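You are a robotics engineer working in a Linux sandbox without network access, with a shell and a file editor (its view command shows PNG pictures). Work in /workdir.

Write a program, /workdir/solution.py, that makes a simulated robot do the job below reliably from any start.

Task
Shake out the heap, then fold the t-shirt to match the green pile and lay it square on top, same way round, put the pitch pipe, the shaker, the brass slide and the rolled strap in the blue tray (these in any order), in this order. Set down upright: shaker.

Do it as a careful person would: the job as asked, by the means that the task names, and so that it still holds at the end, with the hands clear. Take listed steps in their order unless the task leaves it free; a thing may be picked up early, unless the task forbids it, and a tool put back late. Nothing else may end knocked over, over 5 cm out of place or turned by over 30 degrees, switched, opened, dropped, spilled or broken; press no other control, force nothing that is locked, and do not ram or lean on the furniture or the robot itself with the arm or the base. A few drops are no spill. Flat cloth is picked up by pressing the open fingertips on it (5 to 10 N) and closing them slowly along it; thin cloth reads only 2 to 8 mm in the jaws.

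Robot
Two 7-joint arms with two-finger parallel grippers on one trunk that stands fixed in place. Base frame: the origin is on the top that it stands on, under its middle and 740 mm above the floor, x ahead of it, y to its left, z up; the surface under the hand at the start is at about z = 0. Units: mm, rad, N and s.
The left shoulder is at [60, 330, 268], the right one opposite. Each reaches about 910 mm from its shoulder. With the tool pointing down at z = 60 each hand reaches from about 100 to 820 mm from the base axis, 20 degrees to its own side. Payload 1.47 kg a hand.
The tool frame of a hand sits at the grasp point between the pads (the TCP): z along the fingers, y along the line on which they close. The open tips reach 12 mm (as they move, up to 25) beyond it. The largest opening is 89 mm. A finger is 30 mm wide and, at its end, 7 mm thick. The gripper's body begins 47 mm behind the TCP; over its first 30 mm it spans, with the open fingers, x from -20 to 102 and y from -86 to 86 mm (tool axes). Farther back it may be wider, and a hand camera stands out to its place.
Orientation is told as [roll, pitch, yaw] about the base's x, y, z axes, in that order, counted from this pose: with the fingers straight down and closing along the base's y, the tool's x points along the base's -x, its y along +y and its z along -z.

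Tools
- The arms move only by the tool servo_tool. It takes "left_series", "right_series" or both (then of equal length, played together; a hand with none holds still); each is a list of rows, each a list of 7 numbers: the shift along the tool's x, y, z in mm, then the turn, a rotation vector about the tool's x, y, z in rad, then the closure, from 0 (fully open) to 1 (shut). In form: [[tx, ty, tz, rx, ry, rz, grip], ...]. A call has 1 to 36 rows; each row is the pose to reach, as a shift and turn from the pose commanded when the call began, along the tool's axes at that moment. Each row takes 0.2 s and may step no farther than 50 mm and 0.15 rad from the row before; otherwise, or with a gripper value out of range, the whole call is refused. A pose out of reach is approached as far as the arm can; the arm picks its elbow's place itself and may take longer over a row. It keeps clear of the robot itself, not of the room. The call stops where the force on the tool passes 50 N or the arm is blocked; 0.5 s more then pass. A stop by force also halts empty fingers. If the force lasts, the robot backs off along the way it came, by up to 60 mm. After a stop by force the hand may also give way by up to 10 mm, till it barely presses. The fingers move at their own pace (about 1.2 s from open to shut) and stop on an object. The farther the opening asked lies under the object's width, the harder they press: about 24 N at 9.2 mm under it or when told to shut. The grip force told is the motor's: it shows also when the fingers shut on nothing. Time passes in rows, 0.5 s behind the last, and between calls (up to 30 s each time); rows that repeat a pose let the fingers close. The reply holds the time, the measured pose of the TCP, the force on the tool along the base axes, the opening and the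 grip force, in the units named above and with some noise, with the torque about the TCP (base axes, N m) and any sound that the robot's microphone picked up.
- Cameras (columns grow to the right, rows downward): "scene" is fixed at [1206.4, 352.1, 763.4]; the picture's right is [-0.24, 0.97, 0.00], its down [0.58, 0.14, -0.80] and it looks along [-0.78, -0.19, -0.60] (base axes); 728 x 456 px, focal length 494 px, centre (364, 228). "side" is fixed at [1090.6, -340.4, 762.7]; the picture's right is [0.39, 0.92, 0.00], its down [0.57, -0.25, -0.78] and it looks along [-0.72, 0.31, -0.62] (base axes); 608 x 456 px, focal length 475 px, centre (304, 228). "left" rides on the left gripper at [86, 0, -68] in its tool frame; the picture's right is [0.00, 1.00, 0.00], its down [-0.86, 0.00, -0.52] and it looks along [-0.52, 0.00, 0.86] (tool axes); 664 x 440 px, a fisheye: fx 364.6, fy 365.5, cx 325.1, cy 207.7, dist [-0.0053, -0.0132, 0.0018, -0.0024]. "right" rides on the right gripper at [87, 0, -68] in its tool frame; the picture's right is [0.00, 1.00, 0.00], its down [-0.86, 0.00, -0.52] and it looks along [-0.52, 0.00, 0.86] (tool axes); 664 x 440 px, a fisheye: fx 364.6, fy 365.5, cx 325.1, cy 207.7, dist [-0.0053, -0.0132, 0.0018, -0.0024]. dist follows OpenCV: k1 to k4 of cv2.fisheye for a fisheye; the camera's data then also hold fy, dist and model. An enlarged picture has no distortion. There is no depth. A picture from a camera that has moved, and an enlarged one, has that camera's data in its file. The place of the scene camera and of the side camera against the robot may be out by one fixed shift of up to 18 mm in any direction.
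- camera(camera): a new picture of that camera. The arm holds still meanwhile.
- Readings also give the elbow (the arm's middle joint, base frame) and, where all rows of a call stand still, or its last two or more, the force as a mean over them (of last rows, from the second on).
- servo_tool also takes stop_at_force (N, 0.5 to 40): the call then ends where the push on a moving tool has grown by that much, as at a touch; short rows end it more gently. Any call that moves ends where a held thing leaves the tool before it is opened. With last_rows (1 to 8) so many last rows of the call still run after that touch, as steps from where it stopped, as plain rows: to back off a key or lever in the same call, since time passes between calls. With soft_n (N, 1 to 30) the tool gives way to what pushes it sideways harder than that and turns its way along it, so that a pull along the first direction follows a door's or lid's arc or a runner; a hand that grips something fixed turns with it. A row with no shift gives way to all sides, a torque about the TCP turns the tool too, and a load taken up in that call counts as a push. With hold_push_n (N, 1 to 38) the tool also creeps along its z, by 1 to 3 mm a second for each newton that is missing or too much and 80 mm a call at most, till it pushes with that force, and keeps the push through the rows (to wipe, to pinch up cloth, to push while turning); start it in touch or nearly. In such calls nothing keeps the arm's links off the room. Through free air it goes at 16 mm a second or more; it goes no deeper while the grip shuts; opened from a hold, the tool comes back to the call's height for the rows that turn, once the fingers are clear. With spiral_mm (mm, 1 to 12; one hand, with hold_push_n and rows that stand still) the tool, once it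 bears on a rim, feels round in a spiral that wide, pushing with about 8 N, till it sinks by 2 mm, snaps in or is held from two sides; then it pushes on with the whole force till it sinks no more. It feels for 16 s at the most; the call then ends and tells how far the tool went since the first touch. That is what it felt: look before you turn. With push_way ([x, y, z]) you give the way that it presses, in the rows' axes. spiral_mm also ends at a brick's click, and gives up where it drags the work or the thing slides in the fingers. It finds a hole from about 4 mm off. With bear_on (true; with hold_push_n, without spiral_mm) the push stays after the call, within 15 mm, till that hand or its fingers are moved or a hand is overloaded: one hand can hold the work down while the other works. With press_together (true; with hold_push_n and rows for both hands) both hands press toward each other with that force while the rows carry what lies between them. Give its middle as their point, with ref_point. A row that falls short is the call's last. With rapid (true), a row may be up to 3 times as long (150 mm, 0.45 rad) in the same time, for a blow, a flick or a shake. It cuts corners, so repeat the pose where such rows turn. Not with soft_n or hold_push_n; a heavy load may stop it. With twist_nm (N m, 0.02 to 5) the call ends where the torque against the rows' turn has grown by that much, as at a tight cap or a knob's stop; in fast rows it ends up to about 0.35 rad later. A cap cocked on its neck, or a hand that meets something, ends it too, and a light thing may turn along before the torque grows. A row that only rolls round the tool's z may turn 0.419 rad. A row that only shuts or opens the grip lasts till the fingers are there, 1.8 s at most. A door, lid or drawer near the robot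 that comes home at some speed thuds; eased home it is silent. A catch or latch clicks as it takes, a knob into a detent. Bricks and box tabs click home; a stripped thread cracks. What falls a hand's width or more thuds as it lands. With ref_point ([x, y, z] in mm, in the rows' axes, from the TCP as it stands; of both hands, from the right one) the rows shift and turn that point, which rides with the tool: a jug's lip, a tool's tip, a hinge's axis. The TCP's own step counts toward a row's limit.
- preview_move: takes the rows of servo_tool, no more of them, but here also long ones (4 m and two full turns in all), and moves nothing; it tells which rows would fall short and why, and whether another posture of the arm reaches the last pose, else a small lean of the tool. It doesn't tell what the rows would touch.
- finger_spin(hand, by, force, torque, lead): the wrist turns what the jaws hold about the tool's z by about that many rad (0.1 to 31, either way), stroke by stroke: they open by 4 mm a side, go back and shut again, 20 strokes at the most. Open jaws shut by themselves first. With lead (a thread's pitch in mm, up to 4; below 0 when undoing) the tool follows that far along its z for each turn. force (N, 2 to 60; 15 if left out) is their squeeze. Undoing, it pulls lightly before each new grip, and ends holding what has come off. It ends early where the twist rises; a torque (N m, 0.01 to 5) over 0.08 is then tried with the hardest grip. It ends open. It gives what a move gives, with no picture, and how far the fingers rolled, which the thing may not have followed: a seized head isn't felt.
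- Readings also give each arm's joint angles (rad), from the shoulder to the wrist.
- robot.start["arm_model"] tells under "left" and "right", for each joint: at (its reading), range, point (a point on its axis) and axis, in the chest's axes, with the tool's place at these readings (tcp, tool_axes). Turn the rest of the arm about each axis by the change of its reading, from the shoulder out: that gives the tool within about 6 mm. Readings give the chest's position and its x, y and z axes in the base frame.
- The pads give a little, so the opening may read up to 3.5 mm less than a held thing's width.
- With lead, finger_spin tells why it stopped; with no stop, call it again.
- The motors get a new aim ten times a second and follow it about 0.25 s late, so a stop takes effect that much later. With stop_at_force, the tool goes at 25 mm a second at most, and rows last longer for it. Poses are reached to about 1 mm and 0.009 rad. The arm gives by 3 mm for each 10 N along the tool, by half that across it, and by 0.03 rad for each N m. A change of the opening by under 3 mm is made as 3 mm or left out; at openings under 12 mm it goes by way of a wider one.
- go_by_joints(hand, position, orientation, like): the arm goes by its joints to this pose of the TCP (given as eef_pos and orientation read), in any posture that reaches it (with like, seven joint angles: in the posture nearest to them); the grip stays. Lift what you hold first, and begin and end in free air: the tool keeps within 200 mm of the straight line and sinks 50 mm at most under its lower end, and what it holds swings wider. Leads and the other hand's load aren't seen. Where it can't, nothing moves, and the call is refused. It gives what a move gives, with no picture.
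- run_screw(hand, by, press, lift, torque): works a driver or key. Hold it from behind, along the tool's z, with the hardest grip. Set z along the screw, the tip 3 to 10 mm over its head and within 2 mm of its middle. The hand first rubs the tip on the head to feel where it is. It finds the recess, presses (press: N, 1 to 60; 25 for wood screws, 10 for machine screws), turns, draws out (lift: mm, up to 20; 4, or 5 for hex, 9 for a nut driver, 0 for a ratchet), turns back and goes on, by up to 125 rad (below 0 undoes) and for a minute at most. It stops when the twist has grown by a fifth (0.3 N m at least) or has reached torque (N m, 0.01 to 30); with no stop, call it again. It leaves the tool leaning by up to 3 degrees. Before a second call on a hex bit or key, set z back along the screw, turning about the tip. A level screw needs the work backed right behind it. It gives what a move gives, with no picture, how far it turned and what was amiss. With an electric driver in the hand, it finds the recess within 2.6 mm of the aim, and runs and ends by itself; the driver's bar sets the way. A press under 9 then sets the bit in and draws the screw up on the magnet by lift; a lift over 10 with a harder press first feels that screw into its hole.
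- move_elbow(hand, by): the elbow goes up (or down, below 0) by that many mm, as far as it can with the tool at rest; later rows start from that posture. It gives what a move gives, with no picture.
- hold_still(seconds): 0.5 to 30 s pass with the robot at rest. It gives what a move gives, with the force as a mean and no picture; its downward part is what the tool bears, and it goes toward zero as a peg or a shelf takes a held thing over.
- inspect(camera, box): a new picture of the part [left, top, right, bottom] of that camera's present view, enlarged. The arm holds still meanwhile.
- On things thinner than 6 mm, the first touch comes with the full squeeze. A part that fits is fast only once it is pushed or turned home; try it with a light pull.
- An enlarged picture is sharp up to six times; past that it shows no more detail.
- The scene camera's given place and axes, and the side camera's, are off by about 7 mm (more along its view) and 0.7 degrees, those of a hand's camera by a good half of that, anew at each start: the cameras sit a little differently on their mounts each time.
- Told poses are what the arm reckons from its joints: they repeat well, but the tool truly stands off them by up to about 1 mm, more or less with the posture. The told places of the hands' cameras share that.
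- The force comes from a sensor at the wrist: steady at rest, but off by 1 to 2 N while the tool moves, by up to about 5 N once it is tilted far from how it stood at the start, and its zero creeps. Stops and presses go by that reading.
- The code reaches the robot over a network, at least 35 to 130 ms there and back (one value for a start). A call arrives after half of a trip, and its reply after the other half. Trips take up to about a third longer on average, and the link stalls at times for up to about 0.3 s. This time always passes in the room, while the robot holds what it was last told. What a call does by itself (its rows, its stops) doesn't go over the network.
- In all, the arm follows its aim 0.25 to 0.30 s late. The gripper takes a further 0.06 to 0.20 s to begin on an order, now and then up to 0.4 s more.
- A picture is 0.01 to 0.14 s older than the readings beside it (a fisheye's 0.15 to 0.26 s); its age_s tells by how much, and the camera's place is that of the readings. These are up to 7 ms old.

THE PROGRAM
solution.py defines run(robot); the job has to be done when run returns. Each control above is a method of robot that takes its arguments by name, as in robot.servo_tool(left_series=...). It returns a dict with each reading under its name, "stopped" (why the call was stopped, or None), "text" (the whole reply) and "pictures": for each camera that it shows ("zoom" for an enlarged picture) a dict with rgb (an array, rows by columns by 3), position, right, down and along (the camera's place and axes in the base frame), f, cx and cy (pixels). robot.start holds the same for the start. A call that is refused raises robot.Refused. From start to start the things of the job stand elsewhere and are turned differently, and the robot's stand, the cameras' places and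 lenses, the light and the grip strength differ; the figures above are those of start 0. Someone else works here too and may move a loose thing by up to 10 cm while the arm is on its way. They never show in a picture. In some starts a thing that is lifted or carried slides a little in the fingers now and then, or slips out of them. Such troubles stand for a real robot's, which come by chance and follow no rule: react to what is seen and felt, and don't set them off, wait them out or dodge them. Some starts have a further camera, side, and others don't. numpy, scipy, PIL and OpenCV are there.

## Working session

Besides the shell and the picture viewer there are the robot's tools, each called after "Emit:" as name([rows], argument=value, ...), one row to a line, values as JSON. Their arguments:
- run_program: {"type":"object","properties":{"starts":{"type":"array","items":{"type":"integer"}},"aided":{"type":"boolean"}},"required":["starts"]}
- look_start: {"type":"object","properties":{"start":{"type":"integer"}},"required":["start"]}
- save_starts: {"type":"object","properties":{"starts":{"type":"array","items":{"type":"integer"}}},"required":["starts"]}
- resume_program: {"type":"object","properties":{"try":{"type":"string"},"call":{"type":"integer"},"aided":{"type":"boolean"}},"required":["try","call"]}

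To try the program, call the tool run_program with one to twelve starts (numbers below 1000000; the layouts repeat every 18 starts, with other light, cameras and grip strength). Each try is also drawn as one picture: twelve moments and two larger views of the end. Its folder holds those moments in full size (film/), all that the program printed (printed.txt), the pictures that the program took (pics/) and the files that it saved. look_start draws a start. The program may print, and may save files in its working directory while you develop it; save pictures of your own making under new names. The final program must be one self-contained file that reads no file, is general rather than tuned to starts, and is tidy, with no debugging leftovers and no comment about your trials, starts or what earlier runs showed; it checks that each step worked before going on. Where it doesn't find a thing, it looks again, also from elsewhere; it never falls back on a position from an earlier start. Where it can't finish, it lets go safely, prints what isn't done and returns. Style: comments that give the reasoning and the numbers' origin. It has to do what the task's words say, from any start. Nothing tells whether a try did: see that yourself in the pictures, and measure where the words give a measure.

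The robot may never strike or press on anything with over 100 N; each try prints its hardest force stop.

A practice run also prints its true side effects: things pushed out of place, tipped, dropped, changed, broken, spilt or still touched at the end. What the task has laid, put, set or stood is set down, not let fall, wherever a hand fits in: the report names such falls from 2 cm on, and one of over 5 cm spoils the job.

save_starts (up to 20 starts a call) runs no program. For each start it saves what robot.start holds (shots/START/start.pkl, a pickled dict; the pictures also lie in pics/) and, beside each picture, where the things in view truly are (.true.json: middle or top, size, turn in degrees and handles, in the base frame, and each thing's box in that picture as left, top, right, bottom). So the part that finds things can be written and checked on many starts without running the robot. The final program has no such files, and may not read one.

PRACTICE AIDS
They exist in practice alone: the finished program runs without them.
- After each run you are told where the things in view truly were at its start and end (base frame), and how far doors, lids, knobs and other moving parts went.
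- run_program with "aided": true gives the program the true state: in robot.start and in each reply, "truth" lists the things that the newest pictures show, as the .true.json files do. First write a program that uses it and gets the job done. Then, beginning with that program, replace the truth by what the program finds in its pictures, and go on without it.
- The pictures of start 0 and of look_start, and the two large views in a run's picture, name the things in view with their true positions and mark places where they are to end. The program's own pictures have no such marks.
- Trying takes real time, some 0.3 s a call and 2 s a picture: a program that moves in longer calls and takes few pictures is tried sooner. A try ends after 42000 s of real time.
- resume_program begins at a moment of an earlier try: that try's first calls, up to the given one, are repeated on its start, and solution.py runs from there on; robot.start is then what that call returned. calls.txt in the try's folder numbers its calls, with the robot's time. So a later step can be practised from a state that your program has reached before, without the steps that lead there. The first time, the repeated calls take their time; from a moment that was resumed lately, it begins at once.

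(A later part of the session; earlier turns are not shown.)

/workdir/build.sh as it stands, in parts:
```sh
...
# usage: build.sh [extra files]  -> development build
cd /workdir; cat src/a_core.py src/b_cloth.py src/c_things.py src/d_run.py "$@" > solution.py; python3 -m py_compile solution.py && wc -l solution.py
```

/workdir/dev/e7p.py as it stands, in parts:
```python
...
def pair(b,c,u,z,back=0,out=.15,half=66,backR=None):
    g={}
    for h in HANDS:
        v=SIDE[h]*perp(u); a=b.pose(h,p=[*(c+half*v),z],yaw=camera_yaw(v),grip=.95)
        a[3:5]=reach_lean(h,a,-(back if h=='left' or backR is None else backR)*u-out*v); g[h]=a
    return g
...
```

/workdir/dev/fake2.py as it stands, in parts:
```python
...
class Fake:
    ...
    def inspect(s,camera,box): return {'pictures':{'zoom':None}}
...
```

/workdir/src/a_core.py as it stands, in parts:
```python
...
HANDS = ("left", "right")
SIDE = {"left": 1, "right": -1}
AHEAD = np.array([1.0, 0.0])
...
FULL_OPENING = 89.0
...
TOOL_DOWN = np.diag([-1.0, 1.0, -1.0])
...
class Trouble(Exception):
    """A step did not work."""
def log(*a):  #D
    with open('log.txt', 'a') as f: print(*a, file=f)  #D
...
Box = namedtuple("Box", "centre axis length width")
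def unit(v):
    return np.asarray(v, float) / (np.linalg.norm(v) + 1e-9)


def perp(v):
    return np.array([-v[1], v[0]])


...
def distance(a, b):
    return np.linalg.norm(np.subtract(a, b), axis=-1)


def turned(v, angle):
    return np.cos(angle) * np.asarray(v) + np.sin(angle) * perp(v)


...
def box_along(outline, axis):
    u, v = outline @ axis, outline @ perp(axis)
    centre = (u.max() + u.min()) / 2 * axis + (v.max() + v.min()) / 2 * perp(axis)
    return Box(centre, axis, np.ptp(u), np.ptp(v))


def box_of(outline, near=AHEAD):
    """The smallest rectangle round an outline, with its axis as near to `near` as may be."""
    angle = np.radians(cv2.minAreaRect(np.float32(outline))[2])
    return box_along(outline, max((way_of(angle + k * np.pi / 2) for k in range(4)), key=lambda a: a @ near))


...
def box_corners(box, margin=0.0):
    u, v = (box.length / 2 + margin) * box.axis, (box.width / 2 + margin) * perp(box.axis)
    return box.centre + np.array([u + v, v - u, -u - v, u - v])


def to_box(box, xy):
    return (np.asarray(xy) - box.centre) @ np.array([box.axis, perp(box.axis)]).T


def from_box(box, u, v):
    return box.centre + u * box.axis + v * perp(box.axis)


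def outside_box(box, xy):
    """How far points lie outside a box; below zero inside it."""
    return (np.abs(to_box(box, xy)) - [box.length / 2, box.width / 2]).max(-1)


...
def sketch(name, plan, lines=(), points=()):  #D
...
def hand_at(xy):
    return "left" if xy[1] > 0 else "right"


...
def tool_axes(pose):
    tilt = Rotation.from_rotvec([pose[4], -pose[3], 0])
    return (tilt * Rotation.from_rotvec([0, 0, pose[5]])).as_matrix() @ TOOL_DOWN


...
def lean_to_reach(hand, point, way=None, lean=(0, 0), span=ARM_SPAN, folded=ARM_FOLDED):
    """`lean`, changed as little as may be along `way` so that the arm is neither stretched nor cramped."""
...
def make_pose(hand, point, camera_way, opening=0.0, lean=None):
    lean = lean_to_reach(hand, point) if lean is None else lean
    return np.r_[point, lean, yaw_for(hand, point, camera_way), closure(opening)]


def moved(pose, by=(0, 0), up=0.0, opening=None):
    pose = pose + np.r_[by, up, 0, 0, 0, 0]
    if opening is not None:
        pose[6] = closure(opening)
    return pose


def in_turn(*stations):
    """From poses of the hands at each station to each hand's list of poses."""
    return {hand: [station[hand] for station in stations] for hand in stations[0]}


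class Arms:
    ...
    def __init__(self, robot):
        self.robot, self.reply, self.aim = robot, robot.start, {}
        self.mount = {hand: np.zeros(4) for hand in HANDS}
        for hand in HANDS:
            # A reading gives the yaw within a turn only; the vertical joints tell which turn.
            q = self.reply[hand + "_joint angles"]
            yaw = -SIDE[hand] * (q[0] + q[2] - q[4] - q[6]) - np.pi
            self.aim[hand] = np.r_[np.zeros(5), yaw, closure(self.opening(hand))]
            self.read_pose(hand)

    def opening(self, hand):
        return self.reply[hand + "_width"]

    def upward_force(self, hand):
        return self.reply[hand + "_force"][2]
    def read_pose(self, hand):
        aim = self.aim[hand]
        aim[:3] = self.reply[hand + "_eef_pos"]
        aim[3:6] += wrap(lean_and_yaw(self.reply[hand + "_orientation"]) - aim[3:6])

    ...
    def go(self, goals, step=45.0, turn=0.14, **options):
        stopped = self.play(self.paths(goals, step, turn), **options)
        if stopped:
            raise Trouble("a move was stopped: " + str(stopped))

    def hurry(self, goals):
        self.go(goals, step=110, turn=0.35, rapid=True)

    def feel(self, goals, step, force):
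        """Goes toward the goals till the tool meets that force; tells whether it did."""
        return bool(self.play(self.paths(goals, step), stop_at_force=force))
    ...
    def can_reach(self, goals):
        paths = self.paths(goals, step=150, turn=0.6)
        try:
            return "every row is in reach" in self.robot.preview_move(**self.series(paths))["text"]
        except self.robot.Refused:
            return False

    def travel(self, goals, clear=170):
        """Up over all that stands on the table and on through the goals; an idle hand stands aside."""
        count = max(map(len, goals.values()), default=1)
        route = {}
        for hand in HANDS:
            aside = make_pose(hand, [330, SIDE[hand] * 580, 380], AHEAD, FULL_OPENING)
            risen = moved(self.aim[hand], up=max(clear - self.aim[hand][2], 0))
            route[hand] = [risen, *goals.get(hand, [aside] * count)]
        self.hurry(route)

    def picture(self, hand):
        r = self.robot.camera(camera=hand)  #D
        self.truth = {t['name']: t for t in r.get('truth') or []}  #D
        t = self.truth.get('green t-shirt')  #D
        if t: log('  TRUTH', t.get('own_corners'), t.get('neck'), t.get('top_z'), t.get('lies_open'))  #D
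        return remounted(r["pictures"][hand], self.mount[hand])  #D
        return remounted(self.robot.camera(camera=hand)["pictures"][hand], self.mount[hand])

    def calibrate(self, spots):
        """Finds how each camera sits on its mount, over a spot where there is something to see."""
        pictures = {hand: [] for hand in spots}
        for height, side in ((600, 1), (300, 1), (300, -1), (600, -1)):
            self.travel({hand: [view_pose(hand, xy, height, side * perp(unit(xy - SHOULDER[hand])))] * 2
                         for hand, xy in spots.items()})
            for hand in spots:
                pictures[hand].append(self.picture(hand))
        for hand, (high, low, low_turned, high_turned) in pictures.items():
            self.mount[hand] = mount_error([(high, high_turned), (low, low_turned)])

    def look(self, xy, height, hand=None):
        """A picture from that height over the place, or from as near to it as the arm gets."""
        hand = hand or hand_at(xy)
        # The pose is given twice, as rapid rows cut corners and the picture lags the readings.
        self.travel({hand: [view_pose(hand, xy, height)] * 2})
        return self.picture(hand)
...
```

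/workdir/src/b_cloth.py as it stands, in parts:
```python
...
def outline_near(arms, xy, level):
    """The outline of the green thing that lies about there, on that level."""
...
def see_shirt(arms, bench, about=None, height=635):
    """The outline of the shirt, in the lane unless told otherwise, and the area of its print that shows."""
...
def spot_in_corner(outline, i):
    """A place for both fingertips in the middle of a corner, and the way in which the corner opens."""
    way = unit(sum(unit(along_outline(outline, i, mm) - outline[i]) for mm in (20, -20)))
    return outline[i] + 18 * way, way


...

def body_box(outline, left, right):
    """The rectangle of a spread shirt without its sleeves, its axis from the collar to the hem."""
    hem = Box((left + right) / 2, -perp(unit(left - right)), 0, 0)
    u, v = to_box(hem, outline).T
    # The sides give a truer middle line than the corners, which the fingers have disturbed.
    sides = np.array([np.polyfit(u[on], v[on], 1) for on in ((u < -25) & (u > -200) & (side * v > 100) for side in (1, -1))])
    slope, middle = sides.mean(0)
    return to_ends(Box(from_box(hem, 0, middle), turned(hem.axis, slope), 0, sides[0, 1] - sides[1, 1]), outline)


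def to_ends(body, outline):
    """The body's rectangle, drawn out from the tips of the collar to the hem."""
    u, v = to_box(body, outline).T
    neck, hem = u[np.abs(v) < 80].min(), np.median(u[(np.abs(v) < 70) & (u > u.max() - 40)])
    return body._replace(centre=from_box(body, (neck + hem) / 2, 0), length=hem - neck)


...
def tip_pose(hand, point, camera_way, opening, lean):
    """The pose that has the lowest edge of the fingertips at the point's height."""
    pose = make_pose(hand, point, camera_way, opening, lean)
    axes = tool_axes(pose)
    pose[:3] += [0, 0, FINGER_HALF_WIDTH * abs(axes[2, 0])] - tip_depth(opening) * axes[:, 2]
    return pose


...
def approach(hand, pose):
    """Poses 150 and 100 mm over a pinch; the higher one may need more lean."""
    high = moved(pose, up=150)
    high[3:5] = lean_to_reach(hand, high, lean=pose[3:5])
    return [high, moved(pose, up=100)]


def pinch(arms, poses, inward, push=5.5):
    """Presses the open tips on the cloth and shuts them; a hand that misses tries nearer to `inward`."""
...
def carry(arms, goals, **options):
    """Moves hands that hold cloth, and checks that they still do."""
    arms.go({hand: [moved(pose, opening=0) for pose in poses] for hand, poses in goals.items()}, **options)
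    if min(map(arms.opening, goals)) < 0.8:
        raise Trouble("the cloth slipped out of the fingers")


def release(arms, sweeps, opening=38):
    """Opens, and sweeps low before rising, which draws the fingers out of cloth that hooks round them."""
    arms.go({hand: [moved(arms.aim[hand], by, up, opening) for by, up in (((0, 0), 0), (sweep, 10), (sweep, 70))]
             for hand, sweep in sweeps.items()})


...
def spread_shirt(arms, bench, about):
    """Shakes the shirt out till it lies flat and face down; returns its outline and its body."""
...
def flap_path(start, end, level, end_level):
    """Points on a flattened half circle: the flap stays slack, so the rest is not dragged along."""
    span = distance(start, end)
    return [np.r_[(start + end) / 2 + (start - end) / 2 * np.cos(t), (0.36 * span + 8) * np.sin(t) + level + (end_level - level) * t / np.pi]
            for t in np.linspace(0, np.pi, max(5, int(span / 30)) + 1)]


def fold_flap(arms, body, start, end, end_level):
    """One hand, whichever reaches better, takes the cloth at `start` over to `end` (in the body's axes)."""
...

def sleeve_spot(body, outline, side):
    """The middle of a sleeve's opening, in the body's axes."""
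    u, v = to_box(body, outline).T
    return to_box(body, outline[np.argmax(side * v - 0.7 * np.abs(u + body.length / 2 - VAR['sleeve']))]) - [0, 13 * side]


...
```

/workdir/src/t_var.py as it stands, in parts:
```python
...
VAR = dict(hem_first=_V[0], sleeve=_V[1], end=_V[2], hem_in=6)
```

```bash
cd /workdir && cp -r src src_014 && python3 - <<'EOF'
import re
def sub(s, old, new):
    assert s.count(old) == 1, (s.count(old), old)
    return s.replace(old, new)

# ---------------- core
a = open('src/a_core.py').read()
a = sub(a, '''def in_turn(*stations):''', '''def reaching(hand, pose):
    """The pose with what further lean the arm needs to get there."""
    return np.r_[pose[:3], lean_to_reach(hand, pose, lean=pose[3:5]), pose[5:]]


def aside(hand):
    """Where an idle hand waits, out of the other's way and view."""
    return make_pose(hand, [330, SIDE[hand] * 580, 380], AHEAD, FULL_OPENING)


def in_turn(*stations):''')
a = sub(a, '''            self.read_pose(hand)

    def opening(''', '''            self.read_pose(hand)
        self.posture = {}
        self.travel({})
        self.posture = {hand: self.reply[hand + "_joint angles"] for hand in HANDS}

    def opening(''')
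a = sub(a, '''        if stopped:
            raise Trouble("a move was stopped: " + str(stopped))

    def hurry(self, goals):
        self.go(goals, step=110, turn=0.35, rapid=True)
''', '''        if stopped:
            raise Trouble("a move was stopped: " + str(stopped))
        if any(distance(self.aim[hand][:3], np.atleast_2d(poses)[-1, :3]) > 40 for hand, poses in goals.items()):
            raise Trouble("a move fell short")

    def hurry(self, goals):
        self.go(goals, step=110, turn=0.35, rapid=True)
''')
i, j = a.index('    def travel(self'), a.index('    def picture(self')
a = a[:i] + '''    def travel(self, goals, clear=170):
        """Up over all that stands on the table and on through the goals; an idle hand stands aside."""
        def route(hand):
            risen = reaching(hand, moved(self.aim[hand], up=max(clear - self.aim[hand][2], 0)))
            return [risen, *goals.get(hand, [aside(hand)] * max(map(len, goals.values()), default=1))]

        try:
            self.hurry({hand: route(hand) for hand in HANDS})
        except Trouble:
            log('UNTANGLE')  #D
            self.untangle()
            self.hurry({hand: route(hand) for hand in HANDS})

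    def untangle(self):
        """Takes the arms aside by their joints; one may have to wait till the other has gone."""
        waiting = list(self.posture)
        for hand in waiting * 2:
            if hand not in waiting:
                continue
            pose = aside(hand)
            orientation = Rotation.from_matrix(tool_axes(pose) @ TOOL_DOWN).as_euler("xyz")
            try:
                self.reply = self.robot.go_by_joints(hand=hand, position=pose[:3].tolist(), orientation=orientation.tolist(),
                                                     like=list(self.posture[hand]))
            except self.robot.Refused as e:  #D
                log('refused', hand, e)  #D
                continue  #D
            except self.robot.Refused:
                continue
            self.aim[hand][:6] = pose[:6]
            self.read_pose(hand)
            waiting.remove(hand)

''' + a[j:]
open('src/a_core.py', 'w').write(a)

# ---------------- cloth
b = open('src/b_cloth.py').read()
i, j = b.index('def body_box('), b.index('def to_ends(')
b = b[:i] + '''def between_sides(box, outline, first, last):
    """The box, laid midway between the outline's sides as they run from `first` to `last` along its axis."""
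    u, v = to_box(box, outline).T
    sides = [(first < u) & (u < last) & (side * v > 40) for side in (1, -1)]
    if min(map(np.count_nonzero, sides)) < 20:
        raise Trouble("the shirt has lost its shape")
    left, right = (np.polyfit(u[on], v[on], 1) for on in sides)
    slope, middle = (left + right) / 2
    return Box(from_box(box, 0, middle), turned(box.axis, slope), box.length, left[1] - right[1])


def body_box(outline, left, right):
    """The rectangle of a spread shirt without its sleeves, its axis from the collar to the hem."""
    hem = Box((left + right) / 2, -perp(unit(left - right)), 0, 0)
    # The sides give a truer middle line than the corners, which the fingers have disturbed.
    return to_ends(between_sides(hem, outline, -200, -25), outline)


def near_edge(box, outline, aside):
    """How far along the box's axis the cloth begins, so far to either side of its middle."""
    u, v = to_box(box, outline).T
    return max(u[np.abs(v - aside * side) < 6].min(initial=0) for side in (1, -1))


''' + b[j:]
b = sub(b, '''    """Poses 150 and 100 mm over a pinch; the higher one may need more lean."""
    high = moved(pose, up=150)
    high[3:5] = lean_to_reach(hand, high, lean=pose[3:5])
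    return [high, moved(pose, up=100)]
''', '''    """Poses 150 and 100 mm over a pinch."""
    return [reaching(hand, moved(pose, up=150)), moved(pose, up=100)]
''')
b = sub(b, '''def release(arms, sweeps, opening=38):
    """Opens, and sweeps low before rising, which draws the fingers out of cloth that hooks round them."""
    arms.go({hand: [moved(arms.aim[hand], by, up, opening) for by, up in (((0, 0), 0), (sweep, 10), (sweep, 70))]
             for hand, sweep in sweeps.items()})
''', '''def release(arms, sweeps):
    """Opens, and sweeps low before rising, which draws the fingers out of cloth that hooks round them."""
    def path(hand, sweep):
        opened = moved(arms.aim[hand], opening=38)
        return [opened, moved(opened, sweep, 10), reaching(hand, moved(opened, sweep, 70))]

    arms.go({hand: path(hand, sweep) for hand, sweep in sweeps.items()})
''')
i = b.index('def sleeve_spot(')
b = b[:i] + '''def sleeve_spot(body, outline, side, along):
    """A place just within a sleeve's opening, about so far along from the collar, in the body's axes."""
    u, v = to_box(body, outline).T
    return to_box(body, outline[np.argmax(side * v - 0.7 * np.abs(u + body.length / 2 - along))]) - [0, 13 * side]


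def fold_sides(arms, bench, flat, body):
    """Folds both sides in, to the pile's width; returns the outline and the rectangle of the strip."""
    def mirrored(v):
        # The roll of the fold and the cloth in the jaws take up some 17 mm.
        return np.sign(v) * (bench.pile.width + 17) - v

    def look():
        outline = see_shirt(arms, bench)[0]
        sketch('fold', see_shirt.plan, [outline, box_corners(body._replace(width=bench.pile.width))])  #D
        return outline

    def fold_hem_corners(outline):
        u, v = to_box(body, outline).T
        done = False
        for side in (1, -1):
            i = np.argmax(np.where(u > body.length / 2 - 120, side * v + 0.8 * u, -np.inf))
            log('hem corner', side, u[i] - body.length / 2, v[i])  #D
            if side * v[i] > bench.pile.width / 2 + 22:
                start = (u[i] - 16, v[i] - 11 * side)
                if not VAR['hem_first']: start = to_box(body, spot_in_corner(outline, i)[0])  #D
                fold_flap(arms, body, start, (body.length / 2 - 16 - VAR['short'], mirrored(side * (body.width / 2 - 11 + VAR['hem_in']))), 11)
                done = True
        return look() if done else outline

    outline = flat
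    if VAR['hem_first']:  #D
        outline = fold_hem_corners(outline)
    for side, level in ((1, 11), (-1, 16)):
        # Folding the hem has drawn the sleeves in and toward the hem. The picture before tells their
        # true length, and taking them back as they go over keeps the side seams taut.
        spot = sleeve_spot(body, outline, side, VAR['sleeve'])
        reach = max(side * spot[1], side * sleeve_spot(body, flat, side, VAR['sleeve'] - VAR['back'])[1])
        log('sleeve', side, spot + [body.length / 2, 0], reach)  #D
        fold_flap(arms, body, spot, (spot[0] - VAR['back'], mirrored(side * (reach + VAR['extra']))), level)
    outline = fold_hem_corners(look())
    strip = to_ends(between_sides(body, outline, 50 - body.length / 2, body.length / 2 - 25), outline)
    u, v = to_box(strip, outline).T  #D
    log('STRIP', strip, to_box(body, strip.centre), [[round(side * (side * v[np.abs(u - at) < 6]).max()) for side in (1, -1)] for at in np.linspace(-strip.length / 2 + 45, strip.length / 2 - 20, 7)])  #D
    check_size("strip", box_along(outline, strip.axis), body.length, bench.pile.width)
    return outline, strip


def check_size(name, box, length, width):
    """Beyond 45 mm, a fold has come undone or the cloth has bunched."""
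    if max(abs(box.length - length), abs(box.width - width)) > 45:
        raise Trouble(f"the {name} measures {box.length:.0f} by {box.width:.0f} mm")


# Ways for one of two hands to hold a band of cloth by its side: which way the camera points
# (1 inward, -1 outward), how far the fingers tilt inward, and how far the hand is turned.
# An inward camera needs a tilt that lifts it over the other hand.
HOLDS = [(camera, tilt, turn) for camera, tilts in ((-1, (0.15, 0.3, 0.42)), (1, (0.45, 0.6, 0.78)))
         for tilt in tilts for turn in (0, 0.4, -0.4, 0.8, -0.8)]
# The point midway between the two hands' fingertips, the band's axis, half the hands' gap, and their opening.
Station = namedtuple("Station", "point axis half_gap opening")


def held_path(hand, hold, stations):
    """How awkward that hold is along the stations, and the hand's poses at them."""
    camera, tilt, turn = hold
    poses, extra = [], []
    for point, axis, half_gap, opening in stations:
        inward = -SIDE[hand] * perp(axis)
        # Tilted fingers touch with their outer corner.
        tip = point - np.r_[(half_gap - 12 * np.sin(tilt)) * inward, 0]
        way = turned(inward, turn)
        lean = tilt * way
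        for _ in range(2):
            lean = lean_to_reach(hand, tip_pose(hand, tip, way, 0, lean), lean=tilt * way)
        poses.append(tip_pose(hand, tip, camera * way, opening, lean))
        extra.append(distance(lean, tilt * way))
    last = max(k for k, station in enumerate(stations) if not station.opening)
    camera_low = min((tool_axes(poses[k]) @ [102, 0, -47 - 24])[2] for k in (0, last)) < 15
    unwinds = np.abs(np.diff([pose[5] for pose in poses])).max() > 2
    # At the pinch, any further lean would lift one fingertip off the cloth.
    return abs(turn) + 0.3 * tilt + 6 * extra[0] + extra[last] + 100 * (camera_low or unwinds), poses


def carry_with_both(arms, held, leaving, push, inward):
    """Pinches a band of cloth with both hands at the first station, carries it, lets go and withdraws.

    The arms work close together, so the whole way is tried out first, the way out included.
    """
    def reached(paths):
        return arms.can_reach({hand: approach(hand, poses[0]) + poses for hand, poses in paths.items()})

    arms.travel({})
    choices = []
    for hand in HANDS:
        ranked = sorted((held_path(hand, hold, held + leaving) + (hold,) for hold in HOLDS), key=lambda choice: choice[0])
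        choices.append(list(islice((choice for choice in ranked if choice[0] < 100 and reached({hand: choice[1]})), 8)))
    for left, right in sorted(product(*choices), key=lambda pair: pair[0][0] + pair[1][0]):
        paths = {"left": left[1], "right": right[1]}
        if reached(paths):
            break
    else:
        log('NO HOLD', [[(round(c[0], 2), c[2]) for c in cs] for cs in choices])  #D
        raise Trouble("the two hands can't reach along the way")
    log('HOLD', round(left[0], 2), left[2], round(right[0], 2), right[2])  #D
    if VAR.get('dry'): return dry_run(arms, paths)  #D
    pinch(arms, {hand: poses[0] for hand, poses in paths.items()}, inward, push)
    carry(arms, {hand: poses[1:len(held)] for hand, poses in paths.items()})
    arms.robot.camera(camera='scene')  #D
    arms.go({hand: poses[len(held):] for hand, poses in paths.items()})


def fold_in_half(arms, bench, outline, strip):
    """Takes the collar end over to the hem, which brings the chest up; returns the packet's outline and rectangle."""
    # The shoulders slope; both fingertips have to be on the cloth.
    start = near_edge(strip, outline, 72) + 21
    # The fold's roll takes 8 mm. The collar has to stand out far enough to hide the hem.
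    overhang = np.clip(2 * (bench.pile.length + 5) - (strip.length - 8), 20, 35)
    # The collar ends 17 mm farther on than it lay from the fingers.
    end = overhang - start - 17
    log('half', start + strip.length / 2, overhang, end - strip.length / 2)  #D
    path = flap_path(from_box(strip, start, 0), from_box(strip, end, 0), 2.5, 19)
    held = [Station(point, strip.axis, half_gap, 0) for point, half_gap in zip(path, np.linspace(64, 68, len(path)))]
    # Sweeping on before they rise, the fingers turn out the collar, which they had held doubled back.
    leaving = [Station(path[-1] + np.r_[on * strip.axis, up], strip.axis, 68, 38) for on, up in ((0, 0), (35, 10), (35, 60), (-80, 170))]
    carry_with_both(arms, [held[0]._replace(opening=30)] + held[1:], leaving, 5.5, strip.centre)
    if VAR.get('dry'): return  #D
    outline = outline_near(arms, from_box(strip, strip.length / 4, 0), 15)
    packet = box_along(outline, strip.axis)
    log('PACKET', packet, time.strftime('%H:%M:%S'))  #D
    check_size("packet", packet, bench.pile.length, bench.pile.width)
    return outline, between_sides(packet, outline, 15 - packet.length / 2, packet.length / 2 - 45)


def raised(spot, way, length, level):
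    """Points by which cloth that lies from `spot` along `way` is peeled up, till `length` of it hangs."""
    return [np.r_[spot + way * length * on, level + length * up] for on, up in ((0, 0), (0.2, 0.42), (0.55, 0.78), (1, 1))]


def lay_on_pile(arms, bench, outline, packet):
    """Lets the folded shirt hang from both hands by its fold, and lays it on the pile without dragging.

    Held by the fold, no layer can slip out, and its own weight draws it smooth.
    """
    pile = bench.pile
    # The open jaws span 40 mm, all of which they gather. Let go, the fold ends 30 mm from their middle.
    hanging = max(packet.length, pile.length) - 36
    up = raised(from_box(packet, near_edge(packet, outline, 62) + 21, 0), packet.axis, hanging, 4)
    down = raised(from_box(pile, 30 - pile.length / 2, 0), pile.axis, hanging, bench.top + 10)[::-1]
    over_table, over_pile = (np.r_[point[:2], down[0][2] + 30] for point in (up[-1], down[0]))
    held = [Station(up[0], packet.axis, 62, 40)] + [Station(point, packet.axis, 65, 0) for point in up[1:] + [over_table]]
    # A wait over the pile lets the swing die down.
    held += [Station(point, pile.axis, 65, 0) for point in [over_pile] * 3 + down]
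    leaving = [Station(point, pile.axis, 65, 50) for point in (down[-1], down[-1] + [0, 0, 30], down[-2] + [0, 0, 10], down[-3])]
    log('transfer', packet, hanging, up[0], down[-1])  #D
    carry_with_both(arms, held, leaving + [Station(over_table, packet.axis, 120, 50)], 7, packet.centre)


def check_on_pile(arms, bench):
    """The task allows 25 mm between the edges of the shirt and those of the pile."""
    outline = outline_near(arms, bench.pile.centre, bench.top + 15)
    log('LAID', box_of(outline, bench.pile.axis), to_box(bench.pile, outline).min(0), to_box(bench.pile, outline).max(0), bench.pile, time.strftime('%H:%M:%S'))  #D
    arms.robot.inspect(camera=hand_at(bench.pile.centre), box=[180, 40, 470, 300])  #D
    beyond = outside_box(bench.pile, outline).max()
    if beyond > 25:
        raise Trouble(f"it stands out from the pile by {beyond:.0f} mm")


def fold_shirt(arms, bench, heap):
    outline, body = spread_shirt(arms, bench, heap)
    log('BODY', body, time.strftime('%H:%M:%S'))  #D
    outline, strip = fold_sides(arms, bench, outline, body)
    outline, packet = fold_in_half(arms, bench, outline, strip)
    bench = bench._replace(pile=box_of(outline_near(arms, bench.pile.centre, bench.top - 3), bench.pile.axis))
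    lay_on_pile(arms, bench, outline, packet)
    check_on_pile(arms, bench)


'''
open('src/b_cloth.py', 'w').write(b)
EOF
sed -n '/^def half/,$p' src/b_cloth.py | head -5; grep -n "release(" src/*.py
```

```text
src/b_cloth.py:197:def release(arms, sweeps):
src/b_cloth.py:233:    release(arms, {helper: (0, 0)})
src/b_cloth.py:265:    release(arms, {hand: (0, 0) for hand in HANDS})
src/b_cloth.py:282:    release(arms, {hand: (10, 0) for hand in HANDS})
src/b_cloth.py:326:    release(arms, {hand: 22 * unit(end - start)})
src/d_run.py:51:    release(arms, {hand: (0, 0) for hand in HANDS})
```

```bash
cd /workdir && ls && ls src dev && wc -l src/* && cat build.sh
```

```text
__pycache__
build.sh
dev
pics
runs
shots
solution.py
src
src_014
start0
viz
dev:
base.py
e1.py
e2.py
e3.py
e4.py
e5p.py
e6.py
e7p.py
fake.py
fake2.py
grid.py
mont.py
see.py
sol_batch2.py
stages.py
t1.py
tr.py
util.py

src:
a_core.py
b_cloth.py
c_things.py
d_run.py
t_dry.py
t_things.py
t_var.py
  478 src/a_core.py
  506 src/b_cloth.py
  219 src/c_things.py
   67 src/d_run.py
   21 src/t_dry.py
   15 src/t_things.py
    5 src/t_var.py
 1311 total
#!/bin/bash
# usage: build.sh [extra files]  -> development build
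cd /workdir; cat src/a_core.py src/b_cloth.py src/c_things.py src/d_run.py "$@" > solution.py; python3 -m py_compile solution.py && wc -l solution.py
```

```bash
cd /workdir && cat src/a_core.py
```

```text
"""Shake out a t-shirt, fold it onto its pile, and put four small things in the tray.

All places come from the hand cameras. Their pictures are redrawn as plans seen from straight
above, so that outlines can be measured in the base frame. Units: mm, rad, N.
"""
import os, re, time  #D
from collections import namedtuple
from itertools import islice, permutations, product

import cv2
import numpy as np
from scipy.optimize import least_squares
from scipy.spatial.transform import Rotation

HANDS = ("left", "right")
SIDE = {"left": 1, "right": -1}
AHEAD = np.array([1.0, 0.0])
# From the robot's description and its arm model.
SHOULDER = {"left": np.array([60.0, 330.0]), "right": np.array([60.0, -330.0])}
SHOULDER_Z = 268.0
WRIST_BACK, WRIST_ASIDE = 247.0, 76.0  # the wrist's place behind and beside the TCP
ARM_SPAN = 622.0                       # shoulder to wrist, just short of a stretched elbow
ARM_FOLDED = 205.0                     # the wrist's least distance from the arm's upright axis
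FULL_OPENING = 89.0
FINGER_HALF_WIDTH = 15.0
TOOL_DOWN = np.diag([-1.0, 1.0, -1.0])
MOUNT_SPREAD = np.array([0.007, 0.007, 4, 4])  # how far a hand camera may be off, in rad and mm


class Trouble(Exception):
    """A step did not work."""


def log(*a):  #D
    with open('log.txt', 'a') as f: print(*a, file=f)  #D
np.set_printoptions(precision=2, suppress=True, linewidth=200, legacy='1.25')  #D
import signal  #D
def _stuck(*a): raise SystemError('too much processor time')  #D
try: signal.signal(signal.SIGVTALRM, _stuck)  #D
except ValueError: pass  #D
signal.setitimer(signal.ITIMER_VIRTUAL, 400, 5)  #D
START = int((re.search(r'start(\d+)', os.getcwd()) or [0, 0])[1])  #D
# ---------------------------------------------------------------- plane geometry

Box = namedtuple("Box", "centre axis length width")


def unit(v):
    return np.asarray(v, float) / (np.linalg.norm(v) + 1e-9)


def perp(v):
    return np.array([-v[1], v[0]])


def heading(v):
    return np.arctan2(v[1], v[0])


def way_of(angle):
    return np.array([np.cos(angle), np.sin(angle)])


def wrap(angle):
    return (angle + np.pi) % (2 * np.pi) - np.pi


def distance(a, b):
    return np.linalg.norm(np.subtract(a, b), axis=-1)


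def turned(v, angle):
    return np.cos(angle) * np.asarray(v) + np.sin(angle) * perp(v)


def hull(points):
    return cv2.convexHull(np.float32(points))[:, 0]


def area(outline):
    return cv2.contourArea(np.float32(outline))


def resample(outline):
    """Points 2 mm apart, running anticlockwise: the inside lies to their left."""
    if cv2.contourArea(np.float32(outline), True) < 0:
        outline = outline[::-1]
    p = np.vstack([outline, outline[:1]])
    run = np.r_[0, np.cumsum(distance(p[1:], p[:-1]))]
    at = np.arange(0, run[-1], 2.0)
    return np.c_[np.interp(at, run, p[:, 0]), np.interp(at, run, p[:, 1])]


def box_along(outline, axis):
    u, v = outline @ axis, outline @ perp(axis)
    centre = (u.max() + u.min()) / 2 * axis + (v.max() + v.min()) / 2 * perp(axis)
    return Box(centre, axis, np.ptp(u), np.ptp(v))


def box_of(outline, near=AHEAD):
    """The smallest rectangle round an outline, with its axis as near to `near` as may be."""
    angle = np.radians(cv2.minAreaRect(np.float32(outline))[2])
    return box_along(outline, max((way_of(angle + k * np.pi / 2) for k in range(4)), key=lambda a: a @ near))


def box_fill(outline):
    box = box_of(outline)
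    return area(outline) / (box.length * box.width)


def box_corners(box, margin=0.0):
    u, v = (box.length / 2 + margin) * box.axis, (box.width / 2 + margin) * perp(box.axis)
    return box.centre + np.array([u + v, v - u, -u - v, u - v])


def to_box(box, xy):
    return (np.asarray(xy) - box.centre) @ np.array([box.axis, perp(box.axis)]).T


def from_box(box, u, v):
    return box.centre + u * box.axis + v * perp(box.axis)


def outside_box(box, xy):
    """How far points lie outside a box; below zero inside it."""
    return (np.abs(to_box(box, xy)) - [box.length / 2, box.width / 2]).max(-1)


# ---------------------------------------------------------------- pictures

def project(pic, points):
    """Pixels of points of the base frame in a hand camera's fisheye picture."""
    d = np.asarray(points, float) - pic["position"]
    x, y, z = d @ pic["right"], d @ pic["down"], d @ pic["along"]
    r = np.hypot(x, y) + 1e-9
    t = np.arctan2(r, z)
    scale = t * np.polyval([*pic["dist"][::-1], 1], t * t) / r
    return np.stack([pic["cx"] + pic["f"] * x * scale, pic["cy"] + pic["fy"] * y * scale], -1)


class Plan:
    """A picture redrawn from straight above, true for what lies on the level z.

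    Rows run along x and columns along y; `span` is (x from, x to, y from, y to).
    """

    def __init__(self, pic, z, span=(60, 800, -850, 850), mm=2.0):
        self.eye, self.z, self.mm = np.asarray(pic["position"], float), z, mm
        self.origin = np.array([span[0], span[2]], float)
        x, y = np.meshgrid(np.arange(span[0], span[1], mm), np.arange(span[2], span[3], mm), indexing="ij")
        u, v = np.moveaxis(project(pic, np.dstack([x, y, np.full(x.shape, z)])).astype(np.float32), -1, 0)
        rows, columns = pic["rgb"].shape[:2]
        self.seen = (u > 1) & (u < columns - 2) & (v > 1) & (v < rows - 2)
        self.rgb = cv2.remap(cv2.GaussianBlur(np.float32(pic["rgb"]), (0, 0), 0.7), u, v, cv2.INTER_LINEAR)
        r, g, b = np.moveaxis(self.rgb, -1, 0)
        # Wood, fingers and print all hold more red than green, the tray more blue.
        self.green = self.seen & (g > 1.05 * r + 2) & (g > 1.2 * b + 2)

    def on_level(self, points):
        """Where points in space show in this plan."""
        d = np.asarray(points, float) - self.eye
        return self.eye[:2] + d[..., :2] * (self.z - self.eye[2]) / d[..., 2:]

    def fill(self, polygon):
        cells = np.round((polygon - self.origin)[:, ::-1] / self.mm).astype(np.int32)
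        return cv2.fillPoly(np.zeros(self.seen.shape, np.uint8), [cells], 1) > 0

    def shows_whole(self, outline):
        """Whether the outline keeps clear of the picture's edge."""
        inner = cv2.erode(np.uint8(self.seen), np.ones((5, 5), np.uint8), borderValue=0)
        return bool(inner[self.fill(outline)].all())

    def outlines(self, mask, least):
        """Outlines of the mask's patches of over `least` mm2, the largest first."""
        kernel = np.ones((3, 3), np.uint8)
        mask = cv2.morphologyEx(cv2.morphologyEx(np.uint8(mask), cv2.MORPH_OPEN, kernel), cv2.MORPH_CLOSE, kernel)
        found = [c[:, 0, ::-1] * self.mm + self.origin
                 for c in cv2.findContours(mask, cv2.RETR_EXTERNAL, cv2.CHAIN_APPROX_NONE)[0]]
        return sorted((resample(c) for c in found if area(c) > least), key=area, reverse=True)


def remounted(pic, error):
    """The picture with its camera turned about, and shifted along, its own right and down by `error`."""
    axes = np.column_stack([pic["right"], pic["down"], pic["along"]])
    right, down, along = (axes @ Rotation.from_rotvec([*error[:2], 0]).as_matrix()).T
    return {**pic, "position": pic["position"] + axes[:, :2] @ error[2:], "right": right, "down": down, "along": along}


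def mount_error(pairs):
    """The error of a camera's mount, from pairs of pictures taken at one spot but facing opposite ways.

    The error shifts the two plans of a pair against each other: a turn by more from higher up,
    a shift by the same from any height. Errors about and along the line of sight don't show, and matter little.
    """
    level, sights = 20.0, []
    for pair in pairs:
        x, y, _ = pair[0]["position"]
        plans = [Plan(pic, level, (x - 220, x + 220, y - 220, y + 220), mm=1.0) for pic in pair]
        first, second = (np.uint8(np.clip(110 * p.rgb[..., 1] / np.median(p.rgb[..., 1][plans[0].seen & plans[1].seen]), 0, 255)) for p in plans)
        shared = cv2.erode(np.uint8(plans[0].seen & plans[1].seen), np.ones((41, 41), np.uint8))
        spots = cv2.goodFeaturesToTrack(first, 120, 0.02, 8, mask=shared, blockSize=7)
        if spots is None:
            continue
        there = cv2.calcOpticalFlowPyrLK(first, second, spots, None, winSize=(31, 31))[0]
        back = cv2.calcOpticalFlowPyrLK(second, first, there, None, winSize=(31, 31))[0]
        sure = distance(back, spots)[:, 0] < 0.7
        for pic, cells in zip(pair, (spots, there)):
            points = np.c_[cells[sure, 0, ::-1] + plans[0].origin, np.full(sure.sum(), level)]
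            sights.append((pic, (points - pic["position"]) @ np.column_stack([pic["right"], pic["down"], pic["along"]])))

    def misfit(error):
        places = []
        for pic, rays in sights:
            pic = remounted(pic, error)
            rays = rays @ np.array([pic["right"], pic["down"], pic["along"]])
            places.append(pic["position"][:2] + rays[:, :2] * (level - pic["position"][2]) / rays[:, 2:])
        # The last term keeps near zero what the pictures leave open.
        return np.concatenate([(a - b).ravel() for a, b in zip(places[::2], places[1::2])] + [error / MOUNT_SPREAD])

    error = least_squares(misfit, np.zeros(4), loss="soft_l1", x_scale=MOUNT_SPREAD).x
    log('mount', error * np.repeat([57.3, 1], 2), [len(s[1]) for s in sights[::2]], np.median(np.abs(misfit(error * 0))), np.median(np.abs(misfit(error))))  #D
    return error


def sketch(name, plan, lines=(), points=()):  #D
    k = plan.mm  #D
    im = np.clip(cv2.resize(plan.rgb[:, :, ::-1], None, fx=k, fy=k, interpolation=cv2.INTER_CUBIC) * 1.2, 0, 255).astype(np.uint8)  #D
    cell = lambda xy: np.round((np.asarray(xy) - plan.origin)[..., ::-1] + k / 2).astype(np.int32)  #D
    for l in lines: cv2.polylines(im, [cell(l)], True, (0, 255, 255), 1)  #D
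    for p in points: cv2.circle(im, tuple(int(v) for v in cell(p)), 4, (0, 0, 255), -1)  #D
    sketch.n = getattr(sketch, 'n', 0) + 1  #D
    cv2.imwrite(f'k{sketch.n:02d}_{name}.jpg', im[::-1, ::-1])  #D
    log('SKETCH', sketch.n, name, plan.origin, im.shape[:2], time.strftime('%H:%M:%S'))  #D
# ---------------------------------------------------------------- arms
# A pose is [x, y, z, lean x, lean y, yaw, closure]. The tool is turned by the yaw about the
# vertical and then tilted so that the fingers point the way of the lean, by the lean's length.

def other(hand):
    return "left" if hand == "right" else "right"


def hand_at(xy):
    return "left" if xy[1] > 0 else "right"


def closure(opening):
    return 1 - opening / FULL_OPENING


def tip_depth(opening):
    """How far the tips reach past the TCP: they swing on an arc, from 25 mm to 12 when open."""
    return 25 - 13 * (max(opening - 25, 0) / 64) ** 2


def tool_axes(pose):
    tilt = Rotation.from_rotvec([pose[4], -pose[3], 0])
    return (tilt * Rotation.from_rotvec([0, 0, pose[5]])).as_matrix() @ TOOL_DOWN


def lean_and_yaw(orientation):
    axes = Rotation.from_euler("xyz", orientation).as_matrix() @ TOOL_DOWN
    lean = unit(axes[:2, 2]) * np.arccos(np.clip(-axes[2, 2], -1, 1))
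    upright = Rotation.from_rotvec([-lean[1], lean[0], 0]).as_matrix() @ axes @ TOOL_DOWN
    return np.r_[lean, heading(upright[:2, 0])]


def yaw_for(hand, xy, camera_way):
    """The yaw that puts the camera on that side of the tool, the fingers closing across it.

    The last joint turns 350 degrees, centred on the camera pointing away from the shoulder.
    """
    middle = heading(np.asarray(xy[:2]) - SHOULDER[hand]) - np.pi
    return middle + wrap(heading(-np.asarray(camera_way)) - middle)


def lean_to_reach(hand, point, way=None, lean=(0, 0), span=ARM_SPAN, folded=ARM_FOLDED):
    """`lean`, changed as little as may be along `way` so that the arm is neither stretched nor cramped."""
    way = unit(np.asarray(point[:2]) - SHOULDER[hand]) if way is None else way
    changes = np.array(sorted(np.arange(-65, 66) * 0.02, key=abs))
    leans = np.asarray(lean) + changes[:, None] * way
    tilt = np.linalg.norm(leans, axis=1, keepdims=True) + 1e-9
    fingers = np.hstack([leans / tilt * np.sin(tilt), -np.cos(tilt)])
    wrist = np.asarray(point[:3]) - WRIST_BACK * fingers - np.r_[SHOULDER[hand], SHOULDER_Z]
    along = (wrist * fingers).sum(1)
    reach = np.hypot(along, distance(wrist, along[:, None] * fingers) - WRIST_ASIDE)
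    strain = np.maximum(np.maximum(reach - span, folded - np.hypot(wrist[:, 0], wrist[:, 1])), 0)
    return leans[np.argmin(strain)]


def make_pose(hand, point, camera_way, opening=0.0, lean=None):
    lean = lean_to_reach(hand, point) if lean is None else lean
    return np.r_[point, lean, yaw_for(hand, point, camera_way), closure(opening)]


def moved(pose, by=(0, 0), up=0.0, opening=None):
    pose = pose + np.r_[by, up, 0, 0, 0, 0]
    if opening is not None:
        pose[6] = closure(opening)
    return pose


def reaching(hand, pose):
    """The pose with what further lean the arm needs to get there."""
    return np.r_[pose[:3], lean_to_reach(hand, pose, lean=pose[3:5]), pose[5:]]


def aside(hand):
    """Where an idle hand waits, out of the other's way and view."""
    return make_pose(hand, [330, SIDE[hand] * 580, 380], AHEAD, FULL_OPENING)


def in_turn(*stations):
    """From poses of the hands at each station to each hand's list of poses."""
    return {hand: [station[hand] for station in stations] for hand in stations[0]}


class Arms:
    """Moves the hands through poses of the base frame."""

    def __init__(self, robot):
        self.robot, self.reply, self.aim = robot, robot.start, {}
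        self.mount = {hand: np.zeros(4) for hand in HANDS}
        for hand in HANDS:
            # A reading gives the yaw within a turn only; the vertical joints tell which turn.
            q = self.reply[hand + "_joint angles"]
            yaw = -SIDE[hand] * (q[0] + q[2] - q[4] - q[6]) - np.pi
            self.aim[hand] = np.r_[np.zeros(5), yaw, closure(self.opening(hand))]
            self.read_pose(hand)
        self.posture = {}
        self.travel({})
        self.posture = {hand: self.reply[hand + "_joint angles"] for hand in HANDS}

    def opening(self, hand):
        return self.reply[hand + "_width"]

    def upward_force(self, hand):
        return self.reply[hand + "_force"][2]

    def read_pose(self, hand):
        aim = self.aim[hand]
        aim[:3] = self.reply[hand + "_eef_pos"]
        aim[3:6] += wrap(lean_and_yaw(self.reply[hand + "_orientation"]) - aim[3:6])

    def paths(self, goals, step=45.0, turn=0.14):
        """Straight runs through each hand's goals, cut into rows that keep the hands in step."""
        paths = {hand: [self.aim[hand]] for hand in goals}
        for station in zip(*(np.atleast_2d(poses) for poses in goals.values())):
            changes = [goal - path[-1] for goal, path in zip(station, paths.values())]
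            rows = max(max(np.linalg.norm(d[:3]) / step, (np.hypot(d[3], d[4]) + abs(d[5])) / turn, 1) for d in changes)
            shares = np.linspace(0, 1, int(np.ceil(rows)) + 1)[1:, None]
            for change, path in zip(changes, paths.values()):
                path.extend(path[-1] + shares * change)
        return {hand: path[1:] for hand, path in paths.items()}

    def series(self, paths):
        arguments = {}
        for hand, path in paths.items():
            start, back = self.aim[hand], tool_axes(self.aim[hand]).T
            arguments[hand + "_series"] = [
                np.r_[back @ (pose[:3] - start[:3]), Rotation.from_matrix(back @ tool_axes(pose)).as_rotvec(),
                      np.clip(pose[6], 0, 1)].tolist() for pose in path]
        return arguments

    def play(self, paths, **options):
        """Runs the rows; returns why they were stopped, or None."""
        for first in range(0, len(next(iter(paths.values()))), 36):
            part = {hand: path[first:first + 36] for hand, path in paths.items()}
            t0, w0 = self.reply['t'], time.time()  #D
            self.reply = self.robot.servo_tool(**self.series(part), **options)
            r = self.reply  #D
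            note = [l[:190] for l in r["text"].split("\n") if not l.startswith(("left_", "right_", "t:", "chest", "stops so far")) and "joints allow" not in l]  #D
            log(f"  t={r['t']:.1f} dt={r['t']-t0:.1f} wall={time.time()-w0:.0f} n={len(next(iter(part.values())))}", options or "", *[f"{h[0]}:{r[h+'_eef_pos']} e={distance(r[h+'_eef_pos'], p[-1][:3]):.0f} F{r[h+'_force']} w={self.opening(h)}" for h, p in part.items()], *note)  #D
            for hand, path in part.items():
                self.aim[hand] = path[-1].copy()
                # Pressing makes the arm give by a few mm; more than that means it fell short.
                if self.reply["stopped"] or distance(self.reply[hand + "_eef_pos"], path[-1][:3]) > 9:
                    self.read_pose(hand)
            if self.reply["stopped"]:
                return self.reply["stopped"]
        return None

    def go(self, goals, step=45.0, turn=0.14, **options):
        stopped = self.play(self.paths(goals, step, turn), **options)
        if stopped:
            raise Trouble("a move was stopped: " + str(stopped))
        if any(distance(self.aim[hand][:3], np.atleast_2d(poses)[-1, :3]) > 40 for hand, poses in goals.items()):
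            raise Trouble("a move fell short")

    def hurry(self, goals):
        self.go(goals, step=110, turn=0.35, rapid=True)

    def feel(self, goals, step, force):
        """Goes toward the goals till the tool meets that force; tells whether it did."""
        return bool(self.play(self.paths(goals, step), stop_at_force=force))

    def grip(self, hands, opening):
        self.go({hand: moved(self.aim[hand], opening=opening) for hand in hands})

    def can_reach(self, goals):
        paths = self.paths(goals, step=150, turn=0.6)
        try:
            return "every row is in reach" in self.robot.preview_move(**self.series(paths))["text"]
        except self.robot.Refused:
            return False

    def travel(self, goals, clear=170):
        """Up over all that stands on the table and on through the goals; an idle hand stands aside."""
        def route(hand):
            risen = reaching(hand, moved(self.aim[hand], up=max(clear - self.aim[hand][2], 0)))
            return [risen, *goals.get(hand, [aside(hand)] * max(map(len, goals.values()), default=1))]

        try:
            self.hurry({hand: route(hand) for hand in HANDS})
        except Trouble:
            log('UNTANGLE')  #D
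            self.untangle()
            self.hurry({hand: route(hand) for hand in HANDS})

    def untangle(self):
        """Takes the arms aside by their joints; one may have to wait till the other has gone."""
        waiting = list(self.posture)
        for hand in waiting * 2:
            if hand not in waiting:
                continue
            pose = aside(hand)
            orientation = Rotation.from_matrix(tool_axes(pose) @ TOOL_DOWN).as_euler("xyz")
            try:
                self.reply = self.robot.go_by_joints(hand=hand, position=pose[:3].tolist(), orientation=orientation.tolist(),
                                                     like=list(self.posture[hand]))
            except self.robot.Refused as e:  #D
                log('refused', hand, e)  #D
                continue  #D
            except self.robot.Refused:
                continue
            self.aim[hand][:6] = pose[:6]
            self.read_pose(hand)
            waiting.remove(hand)

    def picture(self, hand):
        r = self.robot.camera(camera=hand)  #D
        self.truth = {t['name']: t for t in r.get('truth') or []}  #D
        t = self.truth.get('green t-shirt')  #D
        if t: log('  TRUTH', t.get('own_corners'), t.get('neck'), t.get('top_z'), t.get('lies_open'))  #D
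        return remounted(r["pictures"][hand], self.mount[hand])  #D
        return remounted(self.robot.camera(camera=hand)["pictures"][hand], self.mount[hand])

    def calibrate(self, spots):
        """Finds how each camera sits on its mount, over a spot where there is something to see."""
        pictures = {hand: [] for hand in spots}
        for height, side in ((600, 1), (300, 1), (300, -1), (600, -1)):
            self.travel({hand: [view_pose(hand, xy, height, side * perp(unit(xy - SHOULDER[hand])))] * 2
                         for hand, xy in spots.items()})
            for hand in spots:
                pictures[hand].append(self.picture(hand))
        for hand, (high, low, low_turned, high_turned) in pictures.items():
            self.mount[hand] = mount_error([(high, high_turned), (low, low_turned)])

    def look(self, xy, height, hand=None):
        """A picture from that height over the place, or from as near to it as the arm gets."""
        hand = hand or hand_at(xy)
        # The pose is given twice, as rapid rows cut corners and the picture lags the readings.
        self.travel({hand: [view_pose(hand, xy, height)] * 2})
        return self.picture(hand)


def view_pose(hand, xy, height, way=AHEAD):
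    """The camera is tilted 0.54 rad toward the fingers; a lean of 0.37 has it look nearly straight
    down, from 56 mm beside the TCP and 94 mm above it."""
    point, lean = np.r_[xy - 56 * way, height - 94.0], 0.37 * way
    for _ in range(50):
        # This high up, the arm is never cramped.
        needed = lean_to_reach(hand, point, lean=lean, folded=0)
        if distance(needed, lean) < 0.25:
            break
        point[:2] += 10 * unit(SHOULDER[hand] - point[:2])
    return make_pose(hand, point, way, FULL_OPENING, needed)
```

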